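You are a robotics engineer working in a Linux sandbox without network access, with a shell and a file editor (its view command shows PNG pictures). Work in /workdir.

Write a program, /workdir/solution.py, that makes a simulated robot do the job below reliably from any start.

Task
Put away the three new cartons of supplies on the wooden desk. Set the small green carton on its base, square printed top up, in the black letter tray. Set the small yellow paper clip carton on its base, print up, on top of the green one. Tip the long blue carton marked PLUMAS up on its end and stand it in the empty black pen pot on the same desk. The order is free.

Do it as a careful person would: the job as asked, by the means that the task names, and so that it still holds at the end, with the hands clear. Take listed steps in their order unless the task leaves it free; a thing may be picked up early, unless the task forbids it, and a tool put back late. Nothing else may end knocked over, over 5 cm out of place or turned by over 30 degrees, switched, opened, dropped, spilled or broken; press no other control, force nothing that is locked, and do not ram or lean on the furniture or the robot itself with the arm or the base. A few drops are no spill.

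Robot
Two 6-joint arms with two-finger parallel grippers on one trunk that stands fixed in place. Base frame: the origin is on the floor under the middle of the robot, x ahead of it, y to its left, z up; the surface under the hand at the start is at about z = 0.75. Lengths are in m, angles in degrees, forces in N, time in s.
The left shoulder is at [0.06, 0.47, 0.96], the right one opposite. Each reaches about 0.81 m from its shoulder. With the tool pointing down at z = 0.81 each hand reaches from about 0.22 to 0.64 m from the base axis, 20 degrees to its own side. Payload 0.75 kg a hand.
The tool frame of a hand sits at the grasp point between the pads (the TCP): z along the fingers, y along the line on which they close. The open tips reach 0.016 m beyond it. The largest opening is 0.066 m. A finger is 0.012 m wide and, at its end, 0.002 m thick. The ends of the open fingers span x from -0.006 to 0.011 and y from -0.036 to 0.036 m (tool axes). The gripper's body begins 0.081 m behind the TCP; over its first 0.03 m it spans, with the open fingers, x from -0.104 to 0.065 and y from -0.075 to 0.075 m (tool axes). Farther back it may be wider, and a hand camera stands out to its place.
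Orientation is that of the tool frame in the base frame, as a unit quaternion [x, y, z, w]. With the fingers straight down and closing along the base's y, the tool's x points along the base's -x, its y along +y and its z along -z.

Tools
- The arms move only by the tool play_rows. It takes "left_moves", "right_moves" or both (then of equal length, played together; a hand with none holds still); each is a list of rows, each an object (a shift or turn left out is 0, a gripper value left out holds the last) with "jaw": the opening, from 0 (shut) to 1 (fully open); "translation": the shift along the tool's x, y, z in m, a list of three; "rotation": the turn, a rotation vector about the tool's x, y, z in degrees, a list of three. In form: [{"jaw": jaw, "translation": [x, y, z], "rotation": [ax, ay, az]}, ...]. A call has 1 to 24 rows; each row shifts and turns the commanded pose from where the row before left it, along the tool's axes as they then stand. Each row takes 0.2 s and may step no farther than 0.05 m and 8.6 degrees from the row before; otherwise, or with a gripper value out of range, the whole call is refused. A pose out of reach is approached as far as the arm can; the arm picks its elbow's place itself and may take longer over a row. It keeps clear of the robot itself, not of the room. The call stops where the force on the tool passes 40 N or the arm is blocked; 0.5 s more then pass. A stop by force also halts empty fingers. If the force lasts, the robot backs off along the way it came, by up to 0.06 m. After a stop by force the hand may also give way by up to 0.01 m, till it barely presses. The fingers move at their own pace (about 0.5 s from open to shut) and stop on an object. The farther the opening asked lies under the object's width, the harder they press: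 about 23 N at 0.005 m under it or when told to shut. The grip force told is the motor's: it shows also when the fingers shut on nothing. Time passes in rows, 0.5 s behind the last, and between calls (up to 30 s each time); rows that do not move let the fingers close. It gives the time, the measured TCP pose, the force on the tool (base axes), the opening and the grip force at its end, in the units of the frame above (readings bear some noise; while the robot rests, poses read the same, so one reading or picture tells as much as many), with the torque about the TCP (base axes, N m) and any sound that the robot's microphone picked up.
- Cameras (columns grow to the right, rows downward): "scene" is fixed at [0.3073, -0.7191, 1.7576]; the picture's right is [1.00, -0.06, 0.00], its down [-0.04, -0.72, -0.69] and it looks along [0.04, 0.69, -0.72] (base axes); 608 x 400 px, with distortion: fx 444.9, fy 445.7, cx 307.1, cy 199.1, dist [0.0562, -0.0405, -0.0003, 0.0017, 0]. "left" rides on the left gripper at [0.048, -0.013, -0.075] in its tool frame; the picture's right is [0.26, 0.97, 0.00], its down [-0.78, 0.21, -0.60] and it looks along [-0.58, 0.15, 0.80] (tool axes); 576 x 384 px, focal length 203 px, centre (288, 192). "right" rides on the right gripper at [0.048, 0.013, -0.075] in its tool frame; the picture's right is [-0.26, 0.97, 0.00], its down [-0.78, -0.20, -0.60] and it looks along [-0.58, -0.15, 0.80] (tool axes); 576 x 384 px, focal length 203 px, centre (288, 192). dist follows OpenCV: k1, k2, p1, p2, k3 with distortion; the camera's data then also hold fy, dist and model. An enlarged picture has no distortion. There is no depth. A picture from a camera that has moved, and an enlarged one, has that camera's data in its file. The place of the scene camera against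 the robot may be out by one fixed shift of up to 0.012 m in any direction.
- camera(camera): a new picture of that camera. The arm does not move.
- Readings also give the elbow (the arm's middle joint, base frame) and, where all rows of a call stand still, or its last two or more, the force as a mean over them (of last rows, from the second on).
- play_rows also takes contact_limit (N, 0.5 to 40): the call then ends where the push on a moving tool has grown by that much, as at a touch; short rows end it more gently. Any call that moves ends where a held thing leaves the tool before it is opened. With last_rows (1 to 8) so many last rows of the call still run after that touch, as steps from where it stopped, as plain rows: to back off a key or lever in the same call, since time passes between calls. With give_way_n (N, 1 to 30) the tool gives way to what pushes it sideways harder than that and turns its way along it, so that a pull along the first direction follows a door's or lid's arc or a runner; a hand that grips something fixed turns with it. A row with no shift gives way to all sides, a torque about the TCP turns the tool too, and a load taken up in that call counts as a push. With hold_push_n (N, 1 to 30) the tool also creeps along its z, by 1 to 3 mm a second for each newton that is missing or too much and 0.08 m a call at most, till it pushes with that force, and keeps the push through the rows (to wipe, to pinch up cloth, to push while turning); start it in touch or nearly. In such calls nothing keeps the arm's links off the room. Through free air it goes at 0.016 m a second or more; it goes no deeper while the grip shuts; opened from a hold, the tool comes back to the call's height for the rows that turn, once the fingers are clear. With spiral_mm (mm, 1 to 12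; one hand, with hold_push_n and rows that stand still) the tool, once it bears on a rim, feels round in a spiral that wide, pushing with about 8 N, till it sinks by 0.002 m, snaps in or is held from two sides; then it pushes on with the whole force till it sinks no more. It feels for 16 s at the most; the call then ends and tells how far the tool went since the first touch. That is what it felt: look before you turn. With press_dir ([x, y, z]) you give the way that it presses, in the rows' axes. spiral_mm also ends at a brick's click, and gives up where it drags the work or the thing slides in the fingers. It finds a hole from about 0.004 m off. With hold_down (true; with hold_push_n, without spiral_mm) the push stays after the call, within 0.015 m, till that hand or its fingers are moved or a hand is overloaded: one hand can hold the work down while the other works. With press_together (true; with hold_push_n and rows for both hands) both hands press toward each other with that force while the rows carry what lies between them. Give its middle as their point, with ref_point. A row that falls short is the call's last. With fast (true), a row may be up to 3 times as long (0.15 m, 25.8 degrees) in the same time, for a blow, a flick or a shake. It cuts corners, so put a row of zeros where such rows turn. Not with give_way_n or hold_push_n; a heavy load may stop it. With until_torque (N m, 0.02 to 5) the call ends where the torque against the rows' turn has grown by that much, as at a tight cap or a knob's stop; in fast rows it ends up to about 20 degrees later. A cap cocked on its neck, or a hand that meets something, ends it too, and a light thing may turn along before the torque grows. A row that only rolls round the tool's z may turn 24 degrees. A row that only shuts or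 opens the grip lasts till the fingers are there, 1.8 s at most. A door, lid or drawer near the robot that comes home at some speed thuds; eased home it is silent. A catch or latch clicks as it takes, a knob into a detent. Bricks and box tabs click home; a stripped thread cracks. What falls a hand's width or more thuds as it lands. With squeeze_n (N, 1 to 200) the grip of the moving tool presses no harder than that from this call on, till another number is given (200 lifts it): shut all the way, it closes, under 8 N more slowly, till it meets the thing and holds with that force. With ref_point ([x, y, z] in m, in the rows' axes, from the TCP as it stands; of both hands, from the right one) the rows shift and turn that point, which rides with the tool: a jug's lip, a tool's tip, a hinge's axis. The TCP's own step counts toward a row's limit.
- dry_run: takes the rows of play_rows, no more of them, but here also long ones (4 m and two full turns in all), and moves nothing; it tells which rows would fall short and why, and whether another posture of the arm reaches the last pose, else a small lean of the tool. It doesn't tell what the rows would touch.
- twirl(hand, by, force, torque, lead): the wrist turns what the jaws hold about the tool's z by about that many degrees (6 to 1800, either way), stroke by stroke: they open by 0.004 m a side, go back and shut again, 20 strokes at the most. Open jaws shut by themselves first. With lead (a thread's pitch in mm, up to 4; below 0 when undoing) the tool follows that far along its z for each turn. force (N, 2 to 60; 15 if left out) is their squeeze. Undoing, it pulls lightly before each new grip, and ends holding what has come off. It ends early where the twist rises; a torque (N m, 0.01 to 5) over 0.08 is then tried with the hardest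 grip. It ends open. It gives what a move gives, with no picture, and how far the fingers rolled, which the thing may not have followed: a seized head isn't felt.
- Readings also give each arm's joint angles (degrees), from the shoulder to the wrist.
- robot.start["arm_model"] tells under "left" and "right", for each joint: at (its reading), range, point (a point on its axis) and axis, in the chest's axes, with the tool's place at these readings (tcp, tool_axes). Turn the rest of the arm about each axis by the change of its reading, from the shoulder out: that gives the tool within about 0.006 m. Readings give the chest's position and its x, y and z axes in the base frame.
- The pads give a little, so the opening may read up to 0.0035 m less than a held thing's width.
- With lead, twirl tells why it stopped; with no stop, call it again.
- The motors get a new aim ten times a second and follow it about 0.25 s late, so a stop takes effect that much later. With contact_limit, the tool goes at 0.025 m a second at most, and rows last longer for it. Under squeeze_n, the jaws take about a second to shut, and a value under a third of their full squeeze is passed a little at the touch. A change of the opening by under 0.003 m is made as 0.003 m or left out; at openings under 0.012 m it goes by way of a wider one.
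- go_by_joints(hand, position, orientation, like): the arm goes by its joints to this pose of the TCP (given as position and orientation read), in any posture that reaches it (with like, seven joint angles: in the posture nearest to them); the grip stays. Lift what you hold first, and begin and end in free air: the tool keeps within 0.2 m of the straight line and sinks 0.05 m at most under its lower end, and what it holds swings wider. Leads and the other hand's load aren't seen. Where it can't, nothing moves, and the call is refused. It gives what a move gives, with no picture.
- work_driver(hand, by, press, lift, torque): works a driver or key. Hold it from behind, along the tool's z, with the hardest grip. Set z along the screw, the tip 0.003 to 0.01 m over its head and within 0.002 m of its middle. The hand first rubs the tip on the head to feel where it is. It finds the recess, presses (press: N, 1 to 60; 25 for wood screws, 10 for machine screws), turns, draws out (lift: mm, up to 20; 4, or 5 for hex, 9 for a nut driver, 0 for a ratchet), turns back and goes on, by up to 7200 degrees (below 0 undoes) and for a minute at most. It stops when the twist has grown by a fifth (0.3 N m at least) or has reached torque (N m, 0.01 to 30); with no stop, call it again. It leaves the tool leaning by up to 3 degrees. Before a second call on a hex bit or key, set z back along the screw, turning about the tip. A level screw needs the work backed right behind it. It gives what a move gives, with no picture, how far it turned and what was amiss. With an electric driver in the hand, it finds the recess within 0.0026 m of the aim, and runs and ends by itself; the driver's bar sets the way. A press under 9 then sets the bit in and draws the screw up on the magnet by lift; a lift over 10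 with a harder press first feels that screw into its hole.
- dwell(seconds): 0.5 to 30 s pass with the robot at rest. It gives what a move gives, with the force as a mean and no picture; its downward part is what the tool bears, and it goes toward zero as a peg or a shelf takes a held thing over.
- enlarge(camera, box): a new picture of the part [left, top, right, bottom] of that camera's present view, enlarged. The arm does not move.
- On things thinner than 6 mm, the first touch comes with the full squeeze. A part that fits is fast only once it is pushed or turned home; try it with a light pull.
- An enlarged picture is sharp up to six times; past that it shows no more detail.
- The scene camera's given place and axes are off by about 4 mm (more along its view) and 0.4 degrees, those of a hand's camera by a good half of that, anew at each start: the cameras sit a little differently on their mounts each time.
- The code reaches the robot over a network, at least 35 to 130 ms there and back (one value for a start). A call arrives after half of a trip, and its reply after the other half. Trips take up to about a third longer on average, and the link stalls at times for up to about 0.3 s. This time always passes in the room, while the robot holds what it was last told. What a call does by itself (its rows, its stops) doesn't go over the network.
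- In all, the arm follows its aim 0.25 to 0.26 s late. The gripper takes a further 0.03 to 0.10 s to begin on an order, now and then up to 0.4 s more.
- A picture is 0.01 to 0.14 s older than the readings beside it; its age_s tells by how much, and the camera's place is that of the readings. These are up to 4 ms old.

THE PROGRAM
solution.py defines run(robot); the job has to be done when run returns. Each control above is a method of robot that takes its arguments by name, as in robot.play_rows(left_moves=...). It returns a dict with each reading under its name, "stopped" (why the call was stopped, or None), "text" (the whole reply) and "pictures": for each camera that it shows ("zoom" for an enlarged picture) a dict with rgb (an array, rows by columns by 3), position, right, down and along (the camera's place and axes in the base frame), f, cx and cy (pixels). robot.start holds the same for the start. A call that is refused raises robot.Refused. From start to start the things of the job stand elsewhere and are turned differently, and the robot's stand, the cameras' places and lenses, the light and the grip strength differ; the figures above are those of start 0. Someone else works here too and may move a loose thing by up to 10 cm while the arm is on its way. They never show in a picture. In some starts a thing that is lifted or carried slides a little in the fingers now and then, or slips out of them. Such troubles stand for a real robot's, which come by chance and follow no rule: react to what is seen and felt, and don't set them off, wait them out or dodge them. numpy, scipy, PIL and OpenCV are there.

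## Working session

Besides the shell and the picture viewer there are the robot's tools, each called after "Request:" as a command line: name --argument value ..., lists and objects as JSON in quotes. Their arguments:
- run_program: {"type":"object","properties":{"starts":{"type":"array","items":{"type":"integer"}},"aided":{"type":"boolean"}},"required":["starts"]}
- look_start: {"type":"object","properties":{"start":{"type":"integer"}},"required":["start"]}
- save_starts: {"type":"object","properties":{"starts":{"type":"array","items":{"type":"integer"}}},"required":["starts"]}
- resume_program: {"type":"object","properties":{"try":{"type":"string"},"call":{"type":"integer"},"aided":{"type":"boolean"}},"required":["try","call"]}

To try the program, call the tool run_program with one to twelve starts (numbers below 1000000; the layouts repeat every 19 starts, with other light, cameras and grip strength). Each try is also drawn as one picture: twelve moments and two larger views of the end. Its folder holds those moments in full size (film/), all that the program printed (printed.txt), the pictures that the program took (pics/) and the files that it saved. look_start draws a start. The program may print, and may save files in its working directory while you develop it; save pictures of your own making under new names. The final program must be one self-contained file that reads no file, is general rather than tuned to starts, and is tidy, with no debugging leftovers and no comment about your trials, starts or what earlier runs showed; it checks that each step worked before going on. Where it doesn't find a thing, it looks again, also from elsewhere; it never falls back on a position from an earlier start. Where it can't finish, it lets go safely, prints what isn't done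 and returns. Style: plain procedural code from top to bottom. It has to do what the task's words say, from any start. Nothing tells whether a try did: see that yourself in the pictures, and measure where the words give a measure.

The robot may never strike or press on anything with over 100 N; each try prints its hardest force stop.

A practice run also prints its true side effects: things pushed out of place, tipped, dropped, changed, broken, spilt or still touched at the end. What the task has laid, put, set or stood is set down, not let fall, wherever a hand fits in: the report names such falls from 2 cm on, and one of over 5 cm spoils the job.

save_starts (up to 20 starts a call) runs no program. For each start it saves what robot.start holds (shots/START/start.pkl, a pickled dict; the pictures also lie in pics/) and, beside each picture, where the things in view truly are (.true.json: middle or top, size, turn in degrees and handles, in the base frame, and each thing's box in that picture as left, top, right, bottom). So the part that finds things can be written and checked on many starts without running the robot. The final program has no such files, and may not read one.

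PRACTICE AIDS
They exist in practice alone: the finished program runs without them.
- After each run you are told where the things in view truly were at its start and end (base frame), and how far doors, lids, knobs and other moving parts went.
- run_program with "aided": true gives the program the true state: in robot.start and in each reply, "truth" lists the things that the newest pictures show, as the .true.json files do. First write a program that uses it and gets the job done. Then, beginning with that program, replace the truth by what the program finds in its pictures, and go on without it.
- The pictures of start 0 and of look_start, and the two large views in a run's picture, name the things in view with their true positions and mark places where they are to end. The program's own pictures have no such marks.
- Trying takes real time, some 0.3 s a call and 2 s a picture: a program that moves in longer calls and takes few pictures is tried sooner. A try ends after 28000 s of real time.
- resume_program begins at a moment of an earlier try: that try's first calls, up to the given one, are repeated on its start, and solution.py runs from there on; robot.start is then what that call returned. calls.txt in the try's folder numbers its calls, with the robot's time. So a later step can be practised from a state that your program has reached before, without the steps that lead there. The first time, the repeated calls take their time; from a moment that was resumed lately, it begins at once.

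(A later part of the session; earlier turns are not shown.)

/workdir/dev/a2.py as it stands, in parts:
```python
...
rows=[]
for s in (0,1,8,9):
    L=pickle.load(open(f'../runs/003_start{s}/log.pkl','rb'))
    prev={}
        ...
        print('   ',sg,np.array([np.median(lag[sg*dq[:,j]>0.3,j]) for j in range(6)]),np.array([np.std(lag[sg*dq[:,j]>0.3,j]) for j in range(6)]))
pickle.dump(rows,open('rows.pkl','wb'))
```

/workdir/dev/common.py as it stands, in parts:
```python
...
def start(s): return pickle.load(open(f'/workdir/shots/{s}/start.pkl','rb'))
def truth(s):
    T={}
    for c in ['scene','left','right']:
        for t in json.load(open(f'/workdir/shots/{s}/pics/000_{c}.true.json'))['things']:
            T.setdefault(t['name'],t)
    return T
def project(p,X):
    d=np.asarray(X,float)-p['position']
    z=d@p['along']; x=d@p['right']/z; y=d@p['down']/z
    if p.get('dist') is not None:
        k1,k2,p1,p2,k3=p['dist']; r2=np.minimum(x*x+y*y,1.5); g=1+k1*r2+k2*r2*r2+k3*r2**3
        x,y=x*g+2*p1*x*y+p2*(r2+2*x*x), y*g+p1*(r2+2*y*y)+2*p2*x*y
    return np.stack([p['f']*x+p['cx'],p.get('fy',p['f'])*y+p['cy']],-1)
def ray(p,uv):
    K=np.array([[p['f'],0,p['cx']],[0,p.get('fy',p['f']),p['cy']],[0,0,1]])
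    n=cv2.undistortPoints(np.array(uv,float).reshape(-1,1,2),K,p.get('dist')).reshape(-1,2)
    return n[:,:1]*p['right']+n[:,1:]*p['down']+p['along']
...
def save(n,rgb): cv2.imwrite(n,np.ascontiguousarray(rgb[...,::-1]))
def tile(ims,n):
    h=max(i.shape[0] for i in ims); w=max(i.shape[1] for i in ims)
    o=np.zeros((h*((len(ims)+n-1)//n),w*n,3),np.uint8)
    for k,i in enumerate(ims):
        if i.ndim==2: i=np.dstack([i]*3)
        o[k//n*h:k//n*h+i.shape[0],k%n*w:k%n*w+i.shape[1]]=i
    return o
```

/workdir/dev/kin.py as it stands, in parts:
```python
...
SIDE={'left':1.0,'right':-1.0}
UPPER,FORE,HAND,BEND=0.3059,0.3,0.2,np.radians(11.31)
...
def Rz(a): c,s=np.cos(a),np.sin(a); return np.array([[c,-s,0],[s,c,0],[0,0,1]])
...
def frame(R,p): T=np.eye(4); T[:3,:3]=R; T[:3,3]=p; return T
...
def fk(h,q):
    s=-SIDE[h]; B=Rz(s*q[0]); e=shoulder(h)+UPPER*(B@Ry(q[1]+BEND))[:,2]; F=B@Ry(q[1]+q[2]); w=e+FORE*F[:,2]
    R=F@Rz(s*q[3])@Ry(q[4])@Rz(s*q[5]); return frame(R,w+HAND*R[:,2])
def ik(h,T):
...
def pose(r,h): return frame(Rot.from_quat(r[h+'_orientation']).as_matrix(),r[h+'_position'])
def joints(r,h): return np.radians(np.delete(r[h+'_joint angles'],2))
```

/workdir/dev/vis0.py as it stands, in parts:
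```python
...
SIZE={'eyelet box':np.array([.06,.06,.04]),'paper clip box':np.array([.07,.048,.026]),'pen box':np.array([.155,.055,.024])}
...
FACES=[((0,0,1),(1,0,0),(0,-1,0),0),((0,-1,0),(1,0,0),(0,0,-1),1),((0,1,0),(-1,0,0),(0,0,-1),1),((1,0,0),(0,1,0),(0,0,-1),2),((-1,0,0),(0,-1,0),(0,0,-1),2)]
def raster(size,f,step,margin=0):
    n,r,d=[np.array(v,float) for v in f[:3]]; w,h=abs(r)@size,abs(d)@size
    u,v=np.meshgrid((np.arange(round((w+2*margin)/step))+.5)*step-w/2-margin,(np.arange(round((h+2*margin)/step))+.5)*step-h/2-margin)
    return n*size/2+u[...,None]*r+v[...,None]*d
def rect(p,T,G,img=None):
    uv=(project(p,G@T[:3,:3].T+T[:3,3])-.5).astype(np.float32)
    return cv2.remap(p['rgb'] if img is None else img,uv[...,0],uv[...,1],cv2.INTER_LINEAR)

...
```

View /workdir/m.png

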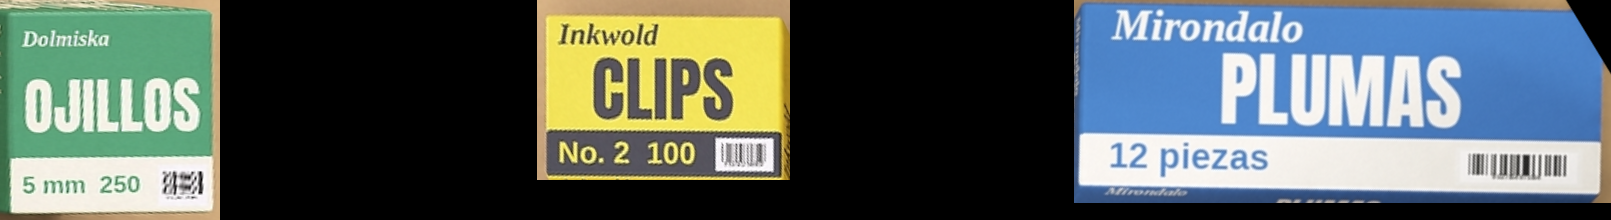

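```bash
cd /workdir/dev; cat >> vis0.py <<'E'

def fit(p,size,tex,T,levels=(.005,.003,.002,.001),faces=FACES):
    red=p['rgb'][...,0].astype(np.float32); H,W=red.shape; T=T.copy(); score=0
    for step in levels:
        z=(T[:3,3]-p['position'])@p['along']; img=cv2.GaussianBlur(red,(0,0),max(.4,.45*step*p['f']/z))
        st=np.dstack([img,cv2.Sobel(img,-1,1,0)/8,cv2.Sobel(img,-1,0,1)/8])
        for it in range(8):
            A=np.diag([4,4,4,400,400,400.])*1.0; b=np.zeros(6); sc=[]
            for f in faces:
                if tex[f[3]] is None: continue
                G=raster(size,f,step)@T[:3,:3].T; X=G+T[:3,3]; v=p['position']-X.mean((0,1)); c=v@T[:3,:3]@f[0]/np.linalg.norm(v)
                if c<.25: continue
                uv=project(p,X); ok=((uv>2)&(uv<[W-2,H-2])).all(2).astype(np.float32)
                if step<.0015: ok[[0,-1]]=0; ok[:,[0,-1]]=0
                if ok.sum()<20: continue
                u=(uv-.5).astype(np.float32); S=cv2.remap(st,u[...,0],u[...,1],cv2.INTER_LINEAR)
                d=X-p['position']; zz=d@p['along']
                g=p['f']/zz[...,None]*(S[...,1:2]*(p['right']-(d@p['right']/zz)[...,None]*p['along'])+S[...,2:3]*(p['down']-(d@p['down']/zz)[...,None]*p['along']))
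                ink=cv2.resize(tex[f[3]],ok.shape[::-1],interpolation=cv2.INTER_AREA)
                M=np.dstack([S[...,0],ink,np.cross(G,g),g,ok*0+1])*ok[...,None]; M=cv2.GaussianBlur(M,(0,0),.9,borderType=cv2.BORDER_CONSTANT)[ok>0]; M=M[:,:-1]/M[:,-1:]
                yy,xx=np.nonzero(ok); B=np.c_[np.ones(len(xx)),xx,yy]; M=M-B@np.linalg.lstsq(B,M,rcond=None)[0]
                I,a,J=M[:,0],M[:,1],M[:,2:]; n=(I@a)/np.sqrt((I@I)*(a@a)+1e-9); gain=np.sqrt((I@I)/(a@a+1e-9))+1e-6
                r=I/gain-a; J=J/gain; J=J-np.outer(a,a@J)/(a@a+1e-9); w=c*c/(1+(r/.15)**2)/.01
                A+=J.T@(J*w[:,None]); b-=J.T@(r*w); sc.append((len(I)*c,n))
            if not sc: return T,0
            dx=np.linalg.solve(A,b); T=frame(Rot.from_rotvec(dx[:3]).as_matrix()@T[:3,:3],T[:3,3]+dx[3:]); sc=np.array(sc); score=sc[:,0]@sc[:,1]/sc[:,0].sum()
            if np.abs(dx[3:]).max()<.03*step and np.abs(dx[:3]).max()<step: break
    return T,score

def silh(p,size,T):
    lab=cv2.GaussianBlur(p['rgb'].astype(np.float32),(0,0),.8); H,W=lab.shape[:2]
    lab=lab/(lab.sum(2,keepdims=True)+30)
    C=np.array([[a,b,c] for a in(-1,1) for b in(-1,1) for c in(-1,1)])*size/2
    for it in range(3):
        uv=project(p,C@T[:3,:3].T+T[:3,3]); hull=cv2.convexHull(uv.astype(np.float32),returnPoints=False).ravel(); obs=[]
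        z=(T[:3,3]-p['position'])@p['along']; reach=(.003 if it==0 else .0015)*p['f']/z
        for i,j in zip(hull,np.roll(hull,-1)):
            e=uv[j]-uv[i]; L=np.linalg.norm(e); n=np.array([e[1],-e[0]])/L
            if n@(uv[i]-uv.mean(0))<0: n=-n
            for t in np.linspace(.1,.9,max(2,int(L/4))):
                X=C[i]+t*(C[j]-C[i]); q=project(p,T[:3,:3]@X+T[:3,3]); k=np.arange(-reach,reach+3,.25); P=(q+k[:,None]*n-.5).astype(np.float32)
                if P.min()<1 or P[:,0].max()>W-2 or P[:,1].max()>H-2: continue
                S=cv2.remap(lab,P[None,:,0],P[None,:,1],cv2.INTER_LINEAR)[0]; bg=S[-4:].mean(0)
                if not (bg[0]>bg[1]>bg[2] and bg[0]-bg[2]>.08 and bg[0]-bg[1]>.03): continue
                g=np.linalg.norm(S[4:]-S[:-4],axis=1)
                if g.max()<.01: continue
                pk=[m for m in range(1,len(g)-1) if g[m]>=g[m-1] and g[m]>=g[m+1] and g[m]>max(.008,.4*g.max())]
                if pk: obs.append((X,q+k[pk[-1]+2]*n,n))
        if len(obs)<30: return T,9,0
        X,Q,N=[np.array(a) for a in zip(*obs)]
        mk=lambda x: frame(Rot.from_rotvec(x[:3]).as_matrix()@T[:3,:3],T[:3,3]+x[3:])
        def res(x): U=mk(x); return np.r_[((project(p,X@U[:3,:3].T+U[:3,3])-Q)*N).sum(1),x[:3]*30,x[3:]*50]
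        r=least_squares(res,np.zeros(6),loss='cauchy',f_scale=.5); T=mk(r.x)
    return T,np.median(np.abs(r.fun)),len(obs)

def search(p,size,tex,c,yaw):
    best=(-1,None); step=.002
    t=cv2.resize(tex,(round(size[0]/step),round(size[1]/step)),interpolation=cv2.INTER_AREA); t=cv2.GaussianBlur(t,(0,0),.8)
    img=cv2.GaussianBlur(p['rgb'][...,0].astype(np.float32),(0,0),step*.9*p['f']/((c-p['position'])@p['along']))
    for dy in np.radians([-10,-5,0,5,10]):
      for dz in (-.015,0,.015):
        T=frame(Rz(yaw+dy),c+[0,0,dz]); G=raster(size,FACES[0],step,.04); m=cv2.matchTemplate(rect(p,T,G,img),t,cv2.TM_CCOEFF_NORMED); _,v,_,(x,y)=cv2.minMaxLoc(m)
        if v>best[0]: best=(v,T@frame(np.eye(3),[(x-20)*step,-(y-20)*step,0]))
    return best[1]
E
cat > a5.py <<'E'
from vis0 import *
boot=pickle.load(open('boot.pkl','rb')); TEX={}
def norm(a): a=a.astype(np.float32); lo,hi=np.percentile(a,[8,92]); return (a-lo)/(hi-lo)
for n,(p,T) in boot.items():
    T,e,k=silh(p,SIZE[n],T); print(n,e,k); TEX[n]=[norm(rect(p,T,raster(SIZE[n],FACES[0],.00025))[...,0]),None,None]
obs=[]
for d in sorted(glob.glob('../runs/00[35]_*')):
    s=int(d.split('start')[1]); tr=truth(s)
    for e in pickle.load(open(d+'/log.pkl','rb')):
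        if e['kind'] in('zoom','szoom') and e['n'] in SIZE:
            n=e['n']; p=e['r']['pictures']['zoom']; obs.append(dict(s=s,n=n,p=p,e=e,T=search(p,SIZE[n],TEX[n][0],np.array(tr[n]['centre']),np.radians(tr[n]['yaw'])),true=frame(Rz(np.radians(tr[n]['yaw'])),tr[n]['centre'])))
for rnd in range(3):
    acc={n:[[],[],[]] for n in SIZE}
    for o in obs:
        n=o['n']; p=o['p']; o['T'],o['sc']=fit(p,SIZE[n],TEX[n],o['T'])
        if o['sc']<.85: continue
        U,e,k=silh(p,SIZE[n],o['T']); D=np.linalg.inv(o['T'])@U; o['D']=D; o['k']=(e,k)
        if e>.5 or k<70: continue
        for f in FACES:
            G=raster(SIZE[n],f,.00025); X=G@U[:3,:3].T+U[:3,3]; v=p['position']-X.mean((0,1)); c=v@U[:3,:3]@f[0]/np.linalg.norm(v); uv=project(p,X)
            if c>.4 and uv.min()>0 and uv[...,0].max()<p['rgb'].shape[1] and uv[...,1].max()<p['rgb'].shape[0]: acc[n][f[3]].append(norm(rect(p,U,G)[...,0]))
    for n in SIZE:
        TEX[n]=[np.median(a,0).astype(np.float32) if len(a) else None for a in acc[n]]
        g=[o for o in obs if o['n']==n and 'D' in o and o['k'][0]<.5 and o['k'][1]>=70]; top=np.array([0,0,SIZE[n][2]/2,1]); d=np.array([(o['D']@top-top)[:3] for o in g])*1000
        print(rnd,n,[len(a) for a in acc[n]],'scores',np.sort([o['sc'] for o in obs if o['n']==n]).round(2)[:6],np.median(d,0).round(2),d.std(0).round(2))
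pickle.dump((TEX,obs),open('tex.pkl','wb'))
save('../m.png',tile([np.clip(t*220+15,0,255).astype(np.uint8) if t is not None else np.zeros((9,9),np.uint8) for n in SIZE for t in TEX[n]],3))
E
time python3 a5.py
```

```text
eyelet box 0.2357157598861439 151
paper clip box 0.3165827946350297 143
pen box 0.13199494065602768 252Traceback (most recent call last):
  File "/workdir/dev/a5.py", line 11, in <module>
    n=e['n']; p=e['r']['pictures']['zoom']; obs.append(dict(s=s,n=n,p=p,e=e,T=search(p,SIZE[n],TEX[n][0],np.array(tr[n]['centre']),np.radians(tr[n]['yaw'])),true=frame(Rz(np.radians(tr[n]['yaw'])),tr[n]['centre'])))
                                                                              ~~~~~~^^^^^^^^^^^^^^^^^^^^^^^^^^^^^^^^^^^^^^^^^^^^^^^^^^^^^^^^^^^^^^^^^^^^^^^^
  File "/workdir/dev/vis0.py", line 75, in search
    T=frame(Rz(yaw+dy),c+[0,0,dz]); G=raster(size,FACES[0],step,.04); m=cv2.matchTemplate(rect(p,T,G,img),t,cv2.TM_CCOEFF_NORMED); _,v,_,(x,y)=cv2.minMaxLoc(m)
                                                                        ~~~~~~~~~~~~~~~~~^^^^^^^^^^^^^^^^^^^^^^^^^^^^^^^^^^^^^^^^
cv2.error: OpenCV(4.12.0) /io/opencv/modules/imgproc/src/templmatch.cpp:1168: error: (-215:Assertion failed) (depth == CV_8U || depth == CV_32F) && type == _templ.type() && _img.dims() <= 2 in function 'matchTemplate'


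real	0m0.622s
user	0m0.630s
sys	0m0.103s
```

View /workdir/m.png

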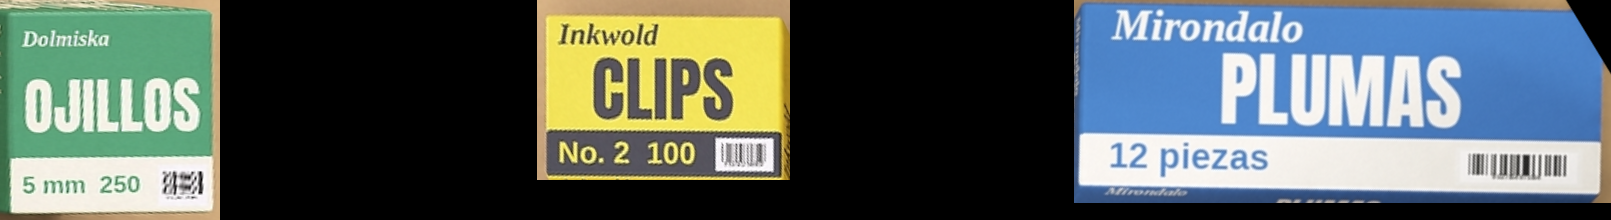

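```bash
cd /workdir/dev; sed -i 's/return (a-lo)\/(hi-lo)/return ((a-lo)\/(hi-lo)).astype(np.float32)/' a5.py; time python3 a5.py
```

```text
eyelet box 0.2357157598861439 151
paper clip box 0.3165827946350297 143
pen box 0.13199494065602768 252
0 eyelet box [19, 1, 2] scores [0.98 0.99 0.99 0.99 0.99 0.99] [-2.15 -0.13  2.15] [4.18 5.28 7.33]
0 paper clip box [17, 2, 2] scores [0.99 0.99 0.99 0.99 0.99 0.99] [-0.33 -0.94  2.66] [4.   2.25 4.7 ]
0 pen box [9, 3, 1] scores [0.52 0.88 0.97 0.98 0.98 0.98] [ 0.08 -0.22 -0.04] [6.31 4.4  4.85]
1 eyelet box [19, 1, 2] scores [0.96 0.97 0.97 0.97 0.97 0.98] [-0.36  0.02  0.67] [2.09 0.72 2.64]
1 paper clip box [17, 2, 2] scores [0.97 0.98 0.98 0.98 0.99 0.99] [-0.43 -0.56  1.17] [2.59 2.23 3.45]
1 pen box [9, 3, 1] scores [0.   0.84 0.96 0.98 0.98 0.98] [ 0.01 -0.19  0.59] [1.02 0.88 1.06]
2 eyelet box [19, 1, 2] scores [0.97 0.97 0.97 0.97 0.98 0.98] [-0.39  0.1   0.57] [2.1  0.53 2.67]
2 paper clip box [17, 2, 2] scores [0.97 0.98 0.98 0.98 0.99 0.99] [-0.49 -0.71  1.46] [2.65 2.22 3.55]
2 pen box [9, 3, 1] scores [0.   0.84 0.96 0.98 0.98 0.98] [0.05 0.02 0.21] [1.77 1.24 1.54]
real	0m12.885s
user	0m24.302s
sys	0m0.396s
```

View /workdir/m.png

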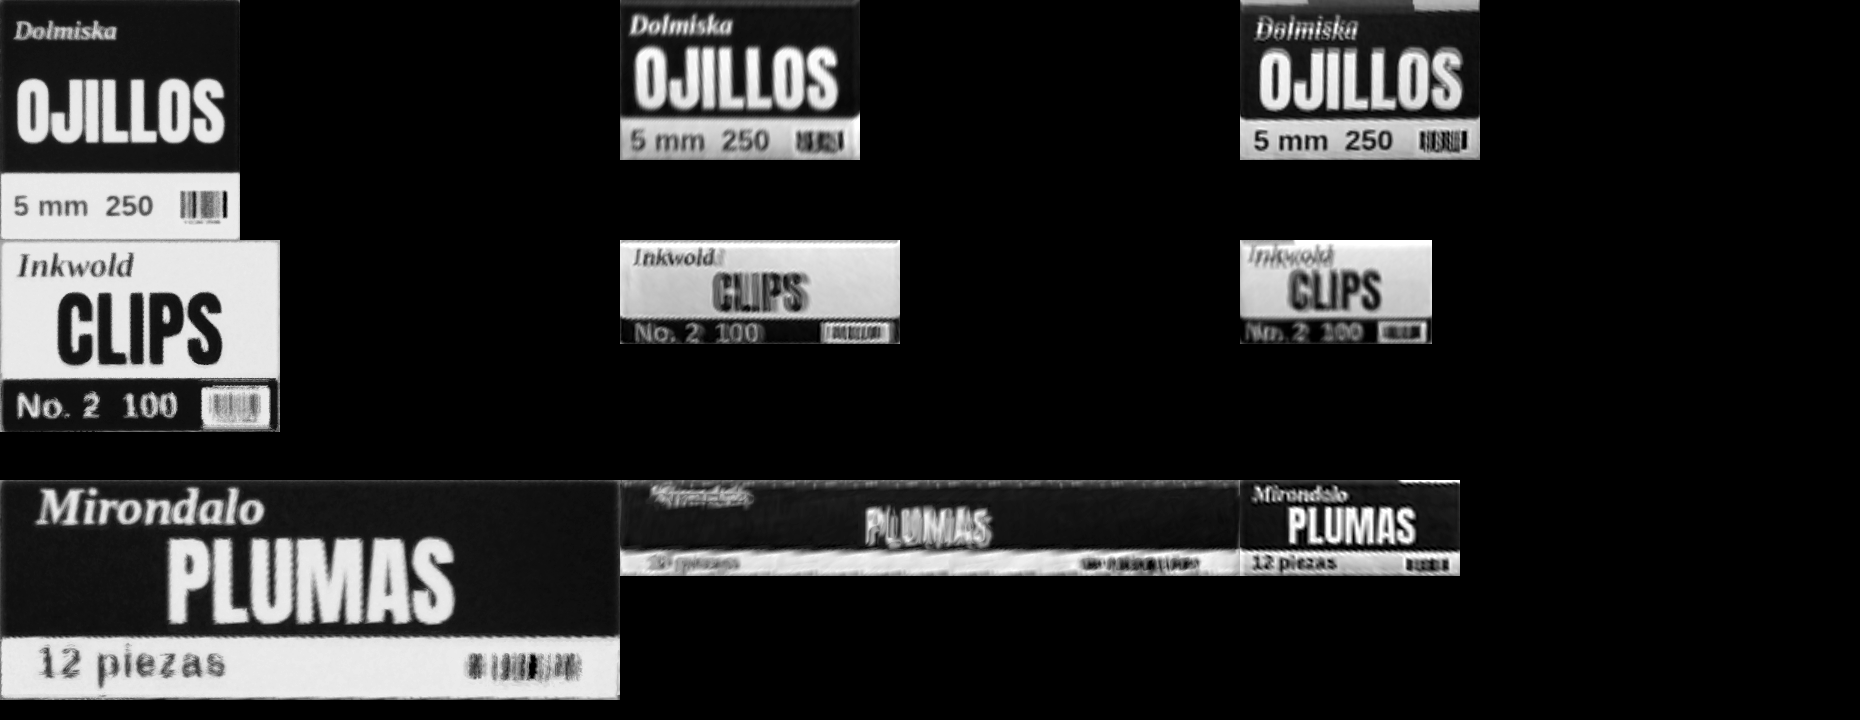

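```bash
cd /workdir/dev; cat > a6.py <<'E'
from vis0 import *
np.set_printoptions(precision=4,suppress=True,linewidth=160)
def toolcam(d,h,p=None):
    p=p or d['pictures'][h]; T=pose(d,h); R=T[:3,:3].T
    return dict(p,position=R@(p['position']-T[:3,3]),right=R@p['right'],down=R@p['down'],along=R@p['along'])
# right camera; order: C far, A far, B far, D far, D near, B near, A near, C near
P0=np.array([[.0165,-.033,-.008],[.0100,-.033,.0138],[.0005,-.033,.0138],[-.006,-.033,-.02],[-.003,.033,-.02],[.0005,.033,.0138],[.0105,.033,.0138],[.0185,.033,-.008]])
SEG=[(0,1),(1,2),(2,3),(4,5),(5,6),(6,7)]
def measure(c,P,h,shift,reach):
    g=cv2.GaussianBlur(c['rgb'].astype(np.float32).max(2),(0,0),.7); obs=[]; m=np.array([1,-SIDE[h],1])
    for k,(i,j) in enumerate(SEG):
        t=np.linspace(.15,.9,12); uv=project(c,(P[i]+t[:,None]*(P[j]-P[i]))*m-shift); e=uv[-1]-uv[0]; n=np.array([e[1],-e[0]])/np.linalg.norm(e)*-SIDE[h]
        o=np.arange(-reach,reach+.1,.25); Q=(uv[:,None]+o[:,None]*n-.5).astype(np.float32); S=cv2.remap(g,Q[...,0],Q[...,1],cv2.INTER_LINEAR); d=S[:,4:]-S[:,:-4]
        for a in range(12):
            b=d[a].argmax()
            if d[a,b]>20 and S[a,max(0,b-6)]<100 and S[a,min(len(o)-1,b+10)]>120: obs.append((i,j,t[a],*(uv[a]+o[b+2]*n),*n))
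    return np.array(obs)
def resid(c,P,h,x,o):
    i,j=o[:,0].astype(int),o[:,1].astype(int); X=(P[i]+o[:,2:3]*(P[j]-P[i]))*[1,-SIDE[h],1]-x[:3]
    if len(x)>3: X=Rot.from_rotvec(x[3:]).apply(X-c['position'])+c['position']
    return ((project(c,X)-o[:,3:5])*o[:,5:7]).sum(1)
cams=[(toolcam(start(s),h),h) for s in range(19) for h in SIDE]; P=P0.copy(); X=np.zeros((38,3))
for rnd in range(4):
    O=[]
    for k,(c,h) in enumerate(cams):
        for reach in ((14,6,3) if rnd<2 else (3,)):
            o=measure(c,P,h,X[k],reach); X[k]=least_squares(lambda x:np.r_[resid(c,P,h,x,o),x/.01],X[k],loss='cauchy').x
        O.append(o)
    def mkP(v):
        Q=P0.copy(); Q[[1,6],0]=v[0]; Q[[1,6],2]=v[1]; Q[[2,5],0]=v[2]; Q[[2,5],2]=v[3]; Q[[0,3,4,7],0]=v[4:8]; Q[[1,6],1]=np.array([-1,1])*v[8]; return Q
    def res(v):
        Q=mkP(v); return np.concatenate([resid(c,Q,h,v[9+3*k:12+3*k],O[k]) for k,(c,h) in enumerate(cams)]+[v[9:]/.01])
    r=least_squares(res,np.r_[P[1,0],P[1,2],P[2,0],P[2,2],P[[0,3,4,7],0],P[6,1],X.ravel()],loss='soft_l1',f_scale=.4,x_scale=.001); P=mkP(r.x); X=r.x[9:].reshape(-1,3)
print(P); print('med',np.median(np.abs(r.fun))); print('left mean',X[::2].mean(0),X[::2].std(0),'right',X[1::2].mean(0),X[1::2].std(0), [len(o) for o in O])
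pickle.dump((P,X),open('fing.pkl','wb'))
TEX,obs=pickle.load(open('tex.pkl','rb'))
np.set_printoptions(precision=1)
for o in obs:
    if o['e']['kind']!='zoom' or o['sc']<.9 or o['s'] not in(0,1,8): continue
    h=o['e']['h']; L=pickle.load(open(f"../runs/003_start{o['s']}/log.pkl",'rb')); k=[i for i,e in enumerate(L) if e['kind']=='zoom' and np.allclose(e['r']['pictures']['zoom']['position'],o['p']['position'])][0]; r=L[k-2]['r']
    Tt=pose(r,h); T,_=fit(o['p'],SIZE[o['n']],[TEX[o['n']][0],None,None],o['T']); T[:3,3]+=Tt[:3,:3]@X[2*o['s']+(h=='right')]
    true=o['true']@np.linalg.inv(T)@Tt; D=np.linalg.inv(Tt)@true; Rv=Rot.from_matrix(D[:3,:3]).as_rotvec(degrees=True)
    print(o['s'],h[0],o['n'][:5],np.degrees(joints(r,h)).round(0),'dp tool',D[:3,3]*1000,'rot tool',Rv,'dz',round((true-Tt)[2,3]*1000,1))
E
time python3 a6.py
```

```text
[[ 0.0166 -0.033  -0.008 ]
 [ 0.0091 -0.0331  0.0167]
 [-0.0011 -0.033   0.0166]
 [-0.0089 -0.033  -0.02  ]
 [-0.0041  0.033  -0.02  ]
 [-0.0011  0.033   0.0166]
 [ 0.0091  0.0331  0.0167]
 [ 0.0181  0.033  -0.008 ]]
med 0.2373507255176719
left mean [ 0.001  -0.0005 -0.0003] [0.0019 0.001  0.0018] right [-0.0009  0.0007  0.0005] [0.0015 0.0019 0.0022] [55, 63, 65, 60, 70, 72, 63, 47, 72, 71, 72, 59, 72, 72, 71, 57, 49, 66, 72, 72, 72, 53, 63, 64, 34, 72, 72, 49, 72, 67, 70, 57, 72, 49, 36, 41, 72, 64]
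0 r eyele [ 65.  -2. 104.  -1.  79.  -2.] dp tool [-3.4  4.2 -5.9] rot tool [ 0.6 -1.3  0.4] dz 5.7
0 r eyele [ 63.   7. 105.   7.  61. -44.] dp tool [-5.8  0.2 -3.9] rot tool [ 1.  -0.6  0.2] dz 4.7
0 r eyele [ 70.   6. 113. -13.  50.  44.] dp tool [-1.8  7.9 -5.2] rot tool [-0.8 -0.9  0.2] dz 5.4
0 r eyele [ 65.  19. 101.   2.  60.  -5.] dp tool [-4.6  4.  -3.2] rot tool [ 0.1 -1.2  0.2] dz 3.3
0 r paper [ 33. -10. 116.   1.  76.  -8.] dp tool [-1.8 -0.6 -2.7] rot tool [ 0.2 -1.2  0.2] dz 2.7
0 r paper [ 34.   2. 115.   7.  57. -42.] dp tool [-1.5 -0.1 -2. ] rot tool [ 0.8 -1.3  0.2] dz 2.2
0 r paper [ 39.  -7. 126. -11.  49.  45.] dp tool [-1.8  4.6 -3.7] rot tool [-0.8 -0.6  0.1] dz 4.2
0 r paper [ 35.  14. 108.  -2.  63.   2.] dp tool [-2.4  2.8 -1.4] rot tool [ 0.2 -1.2  0.1] dz 1.1
0 l pen b [ 16. -22. 124.  -3.  75.   2.] dp tool [-1.1  5.5 -2.5] rot tool [-1.6  0.7 -0.9] dz 2.8
0 l pen b [ 25.  -4. 126. -14.  53.  51.] dp tool [-3.8 -0.1 -2.5] rot tool [-1.6 -0.7 -0.2] dz 3.2
0 l pen b [  9.  -9. 129.  18.  54. -47.] dp tool [ 1.3  0.3 -0.3] rot tool [-0.2  2.1 -0.3] dz -0.1
0 l pen b [ 20.   4. 121.  -4.  54.   3.] dp tool [-1.7  1.4 -1.9] rot tool [-1.9  0.9 -0.3] dz 2.0
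1 r eyele [ 34. -24. 125.   2.  79.  -3.] dp tool [ 1.7 -2.5 -3.1] rot tool [ 1.7  0.6 -5. ] dz 3.0
1 r eyele [ 35. -14. 133.   6.  57. -41.] dp tool [ 2.8 -1.  -2.2] rot tool [ 0.8  1.4 -5.5] dz 1.8
1 r eyele [ 51. -20. 137. -20.  54.  62.] dp tool [-2.4 -1.7 -2.1] rot tool [ 1.1 -1.  -5.7] dz 2.8
1 r eyele [ 39.  -0. 125.  -2.  58.   4.] dp tool [ 0.7 -2.4 -2.2] rot tool [ 1.7  0.4 -5.4] dz 2.3
1 r paper [ -9. -49. 140.  -3.  87.   2.] dp tool [-1.9 -4.9 -2. ] rot tool [ 0.9  0.8 -5.3] dz 2.3
1 r paper [-33. -40. 150.  13.  64. -58.] dp tool [ 2.3 -0.8  0.1] rot tool [-0.3  1.  -5.7] dz -0.7
1 r paper [  1. -42. 150. -14.  64.  52.] dp tool [-4.7 -0.5 -1.6] rot tool [ 1.2 -0.1 -5.9] dz 2.7
1 r paper [-18. -23. 148.   4.  56. -12.] dp tool [-0.1 -2.2 -1.1] rot tool [ 0.4  1.  -5.9] dz 1.0
1 l pen b [30. 35. 57.  2. 91. -0.] dp tool [ 1.7  0.3 -2.3] rot tool [ 1.1 -0.2 -0.4] dz 2.3
1 l pen b [ 34.  46.  50. -10.  73.  43.] dp tool [ 0.3  1.1 -1.6] rot tool [ 0.9  1.  -1. ] dz 1.5
1 l pen b [ 26.  46.  45.   7.  79. -38.] dp tool [ 0.8  0.4 -2.3] rot tool [ 1.1 -0.7 -0.8] dz 2.1
8 l eyele [48. 30. 62.  0. 92.  2.] dp tool [-6.3 -3.6 -6.5] rot tool [-1.3  2.4  1.3] dz 6.1
8 l eyele [49. 34. 69. -8. 71. 37.] dp tool [-4.7 -5.6 -2.9] rot tool [-2.   1.1  1.8] dz 3.4
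8 l eyele [ 43.  28.  82.  13.  58. -40.] dp tool [-7.3  0.1 -0.3] rot tool [0.8 2.3 1.9] dz 2.3
8 l eyele [47. 58. 28. -1. 96.  2.] dp tool [-4.1 -3.2 -2.6] rot tool [-1.1  1.9  1.4] dz 2.4
8 l paper [62. 38. 51. -3. 96.  0.] dp tool [-7.6  3.1 -3.8] rot tool [0.1 2.2 1.3] dz 3.3
8 l paper [63. 45. 53. -8. 75. 37.] dp tool [-8.  -3.4 -1.1] rot tool [-1.4  2.1  1.4] dz 2.3
8 l paper [ 58.  42.  57.   9.  69. -40.] dp tool [-5.2  4.5  1.8] rot tool [1.2 1.5 1.3] dz -0.3
8 l pen b [-63. -30. 133.  -2.  79.   3.] dp tool [ 14.7 -11.  -12.7] rot tool [-2.2  0.9  1.4] dz 13.0
8 l pen b [-58. -20. 136.  -9.  63.  50.] dp tool [ 15.    1.1 -14.1] rot tool [-2.2 -1.   1.6] dz 12.3
8 l pen b [-74. -27. 141.  13.  55. -47.] dp tool [  2.2 -17.9 -11.7] rot tool [-0.5  1.6  2.4] dz 10.9
8 l pen b [-66.  -5. 132.   2.  55.  -2.] dp tool [ 13.2 -10.3 -11.8] rot tool [-1.7  0.8  2. ] dz 12.7
real	0m7.867s
user	0m11.354s
sys	0m0.258s
```

```bash
cd /workdir/dev; cat > a7.py <<'E'
from vis0 import *
np.set_printoptions(precision=1,suppress=True,linewidth=160)
P,X=pickle.load(open('fing.pkl','rb')); TEX,obs=pickle.load(open('tex.pkl','rb')); D={}
for o in obs:
    if o['e']['kind']!='zoom' or o['sc']<.9: continue
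    h=o['e']['h']; L=pickle.load(open(f"../runs/003_start{o['s']}/log.pkl",'rb')); k=[i for i,e in enumerate(L) if e['kind']=='zoom' and np.allclose(e['r']['pictures']['zoom']['position'],o['p']['position'])][0]; r=L[k-2]['r']
    Tt=pose(r,h); T,_=fit(o['p'],SIZE[o['n']],[TEX[o['n']][0],None,None],o['T']); T[:3,3]+=Tt[:3,:3]@X[2*o['s']+(h=='right')]
    D.setdefault((o['s'],h),[]).append((joints(r,h),Tt,np.linalg.inv(Tt)@T,o['true'],r))
for (s,h),S in D.items():
  for chest in ((0,1) if s==8 else (0,)):
    def res(x):
        out=[]
        for q,Tt,M,true,r in S:
            B=np.eye(4)
            if chest: A=np.array(r['chest axes']).T; B=frame(A,r['chest position']-A@[0,0,.96])
            T=B@Tt@np.linalg.inv(fk(h,q))@fk(h,q+x[:6])@M; out.append(np.r_[(T-true)[:3,3]*1000,Rot.from_matrix(T[:3,:3]@true[:3,:3].T).as_rotvec(degrees=True)*2])
        return np.r_[np.ravel(out),x/.03]
    r=least_squares(res,np.zeros(6)); e=r.fun[:-6].reshape(-1,6)*[1,1,1,.5,.5,.5]
    print(s,h,chest,len(S),'offsets',np.degrees(r.x),'rms',np.sqrt((e**2).mean(0)),S[-1][4]['chest position'])
rows=pickle.load(open('rows.pkl','rb'))
for j in (1,2):
  for sg in (1,-1):
    A=[];b=[]
    for s,h,q,lag,dq,kind in rows:
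        if sg*dq[j]>.5:
            qq=np.radians(q); A.append([1,np.sin(qq[1]+BEND) if j==1 else 0,np.sin(qq[1]+qq[2])]); b.append(lag[j])
    A=np.array(A);b=np.array(b); c=np.linalg.lstsq(A,b,rcond=None)[0]; print(j,sg,c.round(2).tolist(),np.std(A@c-b).round(2))
def tri(obs):
    A=np.zeros((3,3));b=np.zeros(3)
    for s,uv in obs:
        p=start(s)['pictures']['scene']; d=ray(p,uv)[0]; d/=np.linalg.norm(d); M=np.eye(3)-np.outer(d,d); A+=M;b+=M@p['position']
    return np.linalg.solve(A,b).round(3).tolist()
print('plate front left',tri([(0,(266,96)),(3,(213,140)),(17,(238,260)),(12,(253,257)),(8,(296,283))]))
print('plate back left',tri([(0,(126,115)),(3,(93,143)),(7,(60,137))]))
print('plate front right',tri([(15,(488,151)),(10,(449,116)),(18,(503,108)),(4,(370,47))]))
print('plate back right',tri([(10,(582,154)),(11,(494,52)),(15,(607,204))]))
E
python3 a7.py
cat > probe4.py <<'E'
import pickle
def run(robot):
    LOG=[]
    P=robot.start['pictures']['scene']; h='right'
    c=np.array([0.42,-0.22,0.95]); v=c+[0,0,.08]-P['position']; v/=np.linalg.norm(v)
    r=np.cross(v,[0,0,1]); r/=np.linalg.norm(r); d=np.cross(v,r)
    robot.go_by_joints(hand='left',position=[0.2,0.47,1.0],orientation=[0,1,0,0])
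    for name,x in (('side',-r),('front',-v),('back',v),('side2',r)):
      for p in ([0.45,-0.2,0.95],[0.45,-0.1,1.0],[0.35,-0.15,0.95]):
        X=frame(np.c_[x,np.cross(d,x),d],p); qs=ik(h,X)
        if not qs: continue
        try: a=robot.go_by_joints(hand=h,position=p,orientation=Rot.from_matrix(X[:3,:3]).as_quat().tolist(),like=np.degrees(np.insert(qs[0],2,0)).tolist())
        except robot.Refused as e: print(name,e); continue
        w=np.array(p)-0.09*d-P['position']; u,t=P['f']*(w@P['right'])/(w@P['along'])+P['cx'],P['f']*(w@P['down'])/(w@P['along'])+P['cy']
        u=int(np.clip(u,120,488)); t=int(np.clip(t,80,320))
        LOG.append((name,a,robot.enlarge(camera='scene',box=[u-120,t-80,u+120,t+80]))); break
    pickle.dump(LOG,open('log.pkl','wb'))
E
cat kin.py probe4.py > ../solution.py
```

```text
0 right 0 8 offsets [ 0.8 -0.6  0.1 -0.4 -0.8  1.2] rms [0.8 1.2 1.3 0.2 0.3 0.1] [-0.0001, -0.0, 0.9601]
0 left 0 4 offsets [ 0.8  0.4 -0.8 -2.   1.2  2.2] rms [0.4 0.3 0.4 0.2 0.2 0. ] [-0.0001, -0.0, 0.9601]
1 right 0 8 offsets [ 0.2 -0.1 -0.3 -1.2  0.7 -4.8] rms [0.9 1.2 0.6 0.4 0.3 0.2] [-0.0, -0.0001, 0.9601]
1 left 0 3 offsets [-0.4 -0.3  0.1  1.1  0.2  0.3] rms [0.4 0.4 0.4 0.2 0.2 0.1] [-0.0, -0.0001, 0.9601]
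8 left 0 11 offsets [ 0.1  0.4 -1.4 -0.1  2.4 -1.3] rms [4.3 8.5 4.9 1.2 0.9 0.2] [0.0019, -0.0119, 0.96]
8 left 1 11 offsets [-0.2  0.  -0.7 -0.4  2.  -1.6] rms [1.5 1.4 0.7 0.4 0.8 0.2] [0.0019, -0.0119, 0.96]
9 right 0 8 offsets [ 0.5 -0.4 -0.2 -1.5  0.9  3.5] rms [0.5 0.7 0.9 0.5 0.5 0.3] [0.0, 0.0001, 0.9601]
9 left 0 3 offsets [-0.3 -0.6  0.5  1.2 -0.6  0.3] rms [0.4 0.4 0.8 0.2 0.3 0.1] [0.0, 0.0001, 0.9601]Traceback (most recent call last):
  File "/workdir/dev/a7.py", line 20, in <module>
    rows=pickle.load(open('rows.pkl','rb'))
                     ~~~~^^^^^^^^^^^^^^^^^
FileNotFoundError: [Errno 2] No such file or directory: 'rows.pkl'
```

Request:
run_program --starts '[14]' --aided true

```text
start 14: the program ran to its end; ended at 14 s after 9 calls; force stops 0; side effects: none; picture: runs/006_start14/film.png
truly, at the start (base frame, m): eyelet box middle [0.467, -0.359, 0.77], turned 85.0 degrees; letter tray middle [0.731, -0.414, 0.782], turned 89.0 degrees; paper clip box middle [0.328, -0.332, 0.763], turned -34.0 degrees; pen box middle [0.603, 0.371, 0.762], turned 110.0 degrees; pen pot middle [0.742, 0.254, 0.799], turned -164.0 degrees; notepad middle [0.401, 0.022, 0.754], turned -7.0 degrees; desk phone zero key middle [0.614, 0.008, 0.788], slid to -0.0 (shut 0.0, open 0.002); desk phone nine key middle [0.631, -0.014, 0.794], slid to -0.0 (shut 0.0, open 0.002); handset middle [0.661, 0.102, 0.816], turned -96.0 degrees; desk phone middle [0.66, 0.038, 0.793], turned -97.0 degrees; computer mouse middle [0.36, 0.37, 0.769], turned -95.0 degrees
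truly, at the end (base frame, m): eyelet box middle [0.467, -0.359, 0.77], turned 85.0 degrees; letter tray middle [0.731, -0.414, 0.782], turned 89.0 degrees; paper clip box middle [0.328, -0.332, 0.763], turned -34.0 degrees; pen box middle [0.603, 0.371, 0.762], turned 110.0 degrees; pen pot middle [0.742, 0.254, 0.799], turned -164.0 degrees; notepad middle [0.401, 0.022, 0.754], turned -7.0 degrees; computer mouse middle [0.36, 0.37, 0.769], turned -95.0 degrees; desk phone nine key middle [0.631, -0.014, 0.794], slid to -0.0 (shut 0.0, open 0.002); desk phone zero key middle [0.614, 0.008, 0.788], slid to -0.0 (shut 0.0, open 0.002); desk phone middle [0.66, 0.038, 0.793], turned -97.0 degrees; handset middle [0.661, 0.102, 0.816], turned -96.0 degrees; top desk pedestal drawer middle [0.552, -0.174, 0.521], slid to 0.0 (shut 0.0, open 0.405)
truly, parts that move: desk phone zero key slides from 0 (shut) to 2 (open) mm: -0 at the start, -0 to -0 on the way, -0 at the end; desk phone nine key slides from 0 (shut) to 2 (open) mm: -0 at the start, -0 to -0 on the way, -0 at the end; top desk pedestal drawer slides from 0 (shut) to 405 (open) mm: 0 at the start, 0 to 0 on the way, 0 at the end
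```

```bash
cd /workdir/dev; cat ../runs/006*/printed.txt | cut -c1-200; python3 - <<'E'
from vis0 import *
L=pickle.load(open(glob.glob('../runs/006*/log.pkl')[0],'rb')); ims=[]
for name,a,z in L:
    p=z['pictures']['zoom']; T=pose(a,'right'); ax=0 if 'side' in name else 1
    u,v=np.meshgrid(np.arange(-.14,.14,.0005),np.arange(-.28,.04,.0005)); G=np.zeros(u.shape+(3,)); G[...,ax]=u; G[...,2]=v
    im=(255*(rect(p,T,G)/255.)**.6).astype(np.uint8); o=im.copy(); o[::40]=(255,0,0); o[:,::40]=(255,0,0); o[560]=(0,255,0); o[:,280]=(0,255,0); im=cv2.addWeighted(im,.6,o,.4,0)
    cv2.putText(im,name,(5,20),0,.7,(0,0,255),2); ims.append(im)
save('../m.png',tile(ims,len(ims)))
E
```

```text
(no output)
```

View /workdir/m.png

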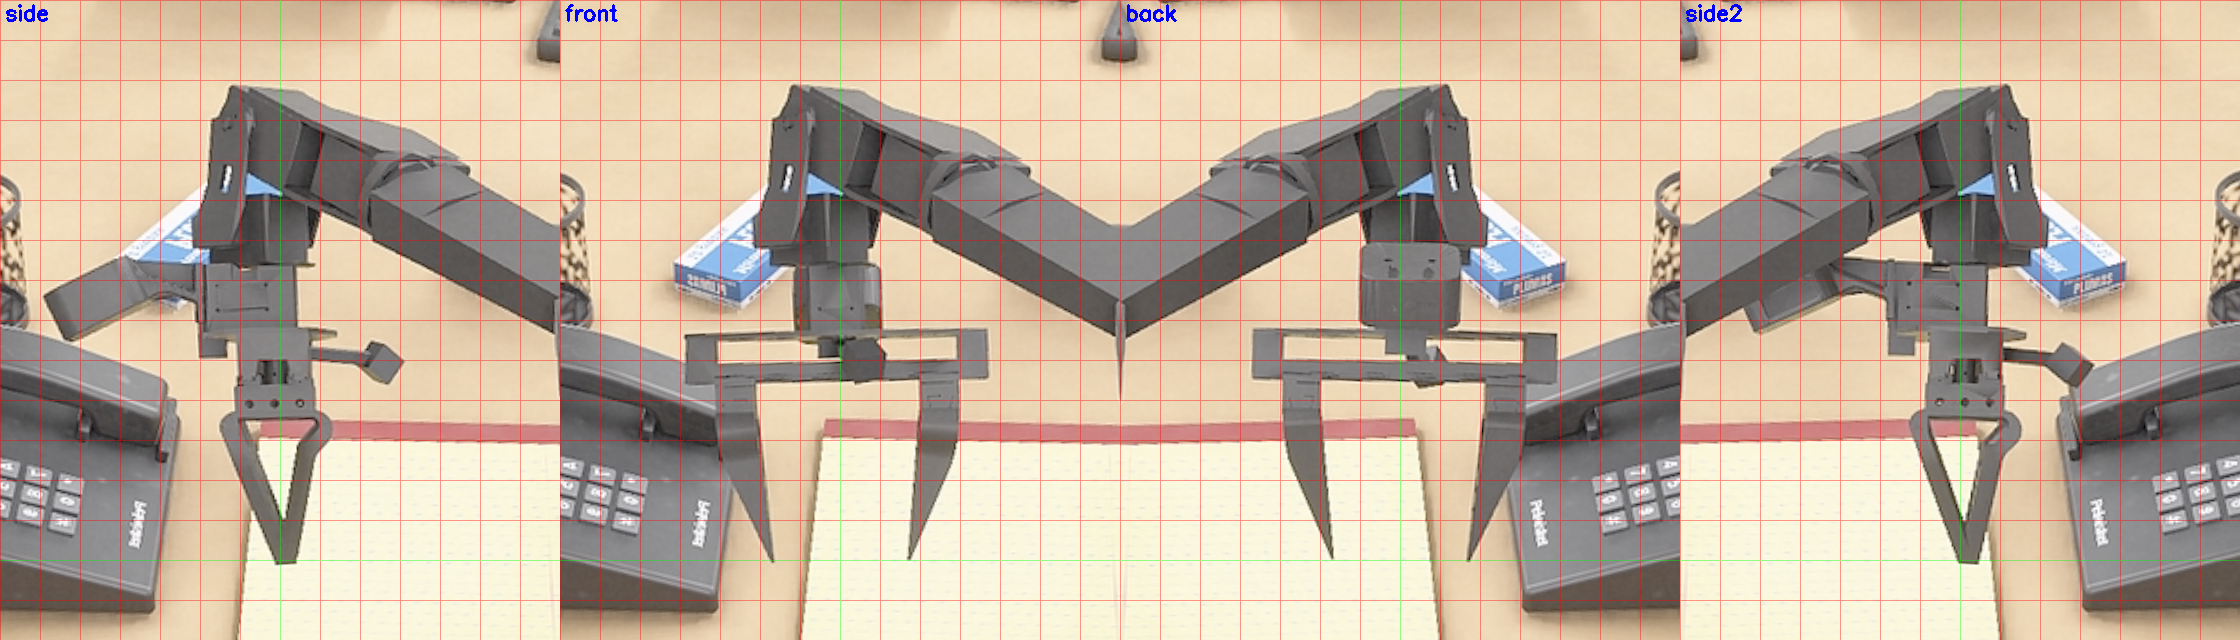

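```bash
cd /workdir/dev; sed -i 's/^for s in (0,1,8,9):\n  for h//' a2.py; python3 - <<'E'
s=open('a2.py').read(); s=s[:s.index("for s in (0,1,8,9):\n  for h")]+"pickle.dump(rows,open('rows.pkl','wb'))\n"; open('a2.py','w').write(s)
E
python3 a2.py; python3 a7.py | tail -8
```

```text
1 1 [0.23, -0.69, -0.22] 0.42
1 -1 [0.42, -1.59, -2.38] 0.23
2 1 [-0.7, 0.0, 1.05] 0.31
2 -1 [-0.76, 0.0, -0.07] 0.34
plate front left [0.201, 0.583, 0.835]
plate back left [-0.263, 0.644, 0.812]
plate front right [0.18, -0.614, 0.837]
plate back right [-0.185, -0.515, 0.934]
```

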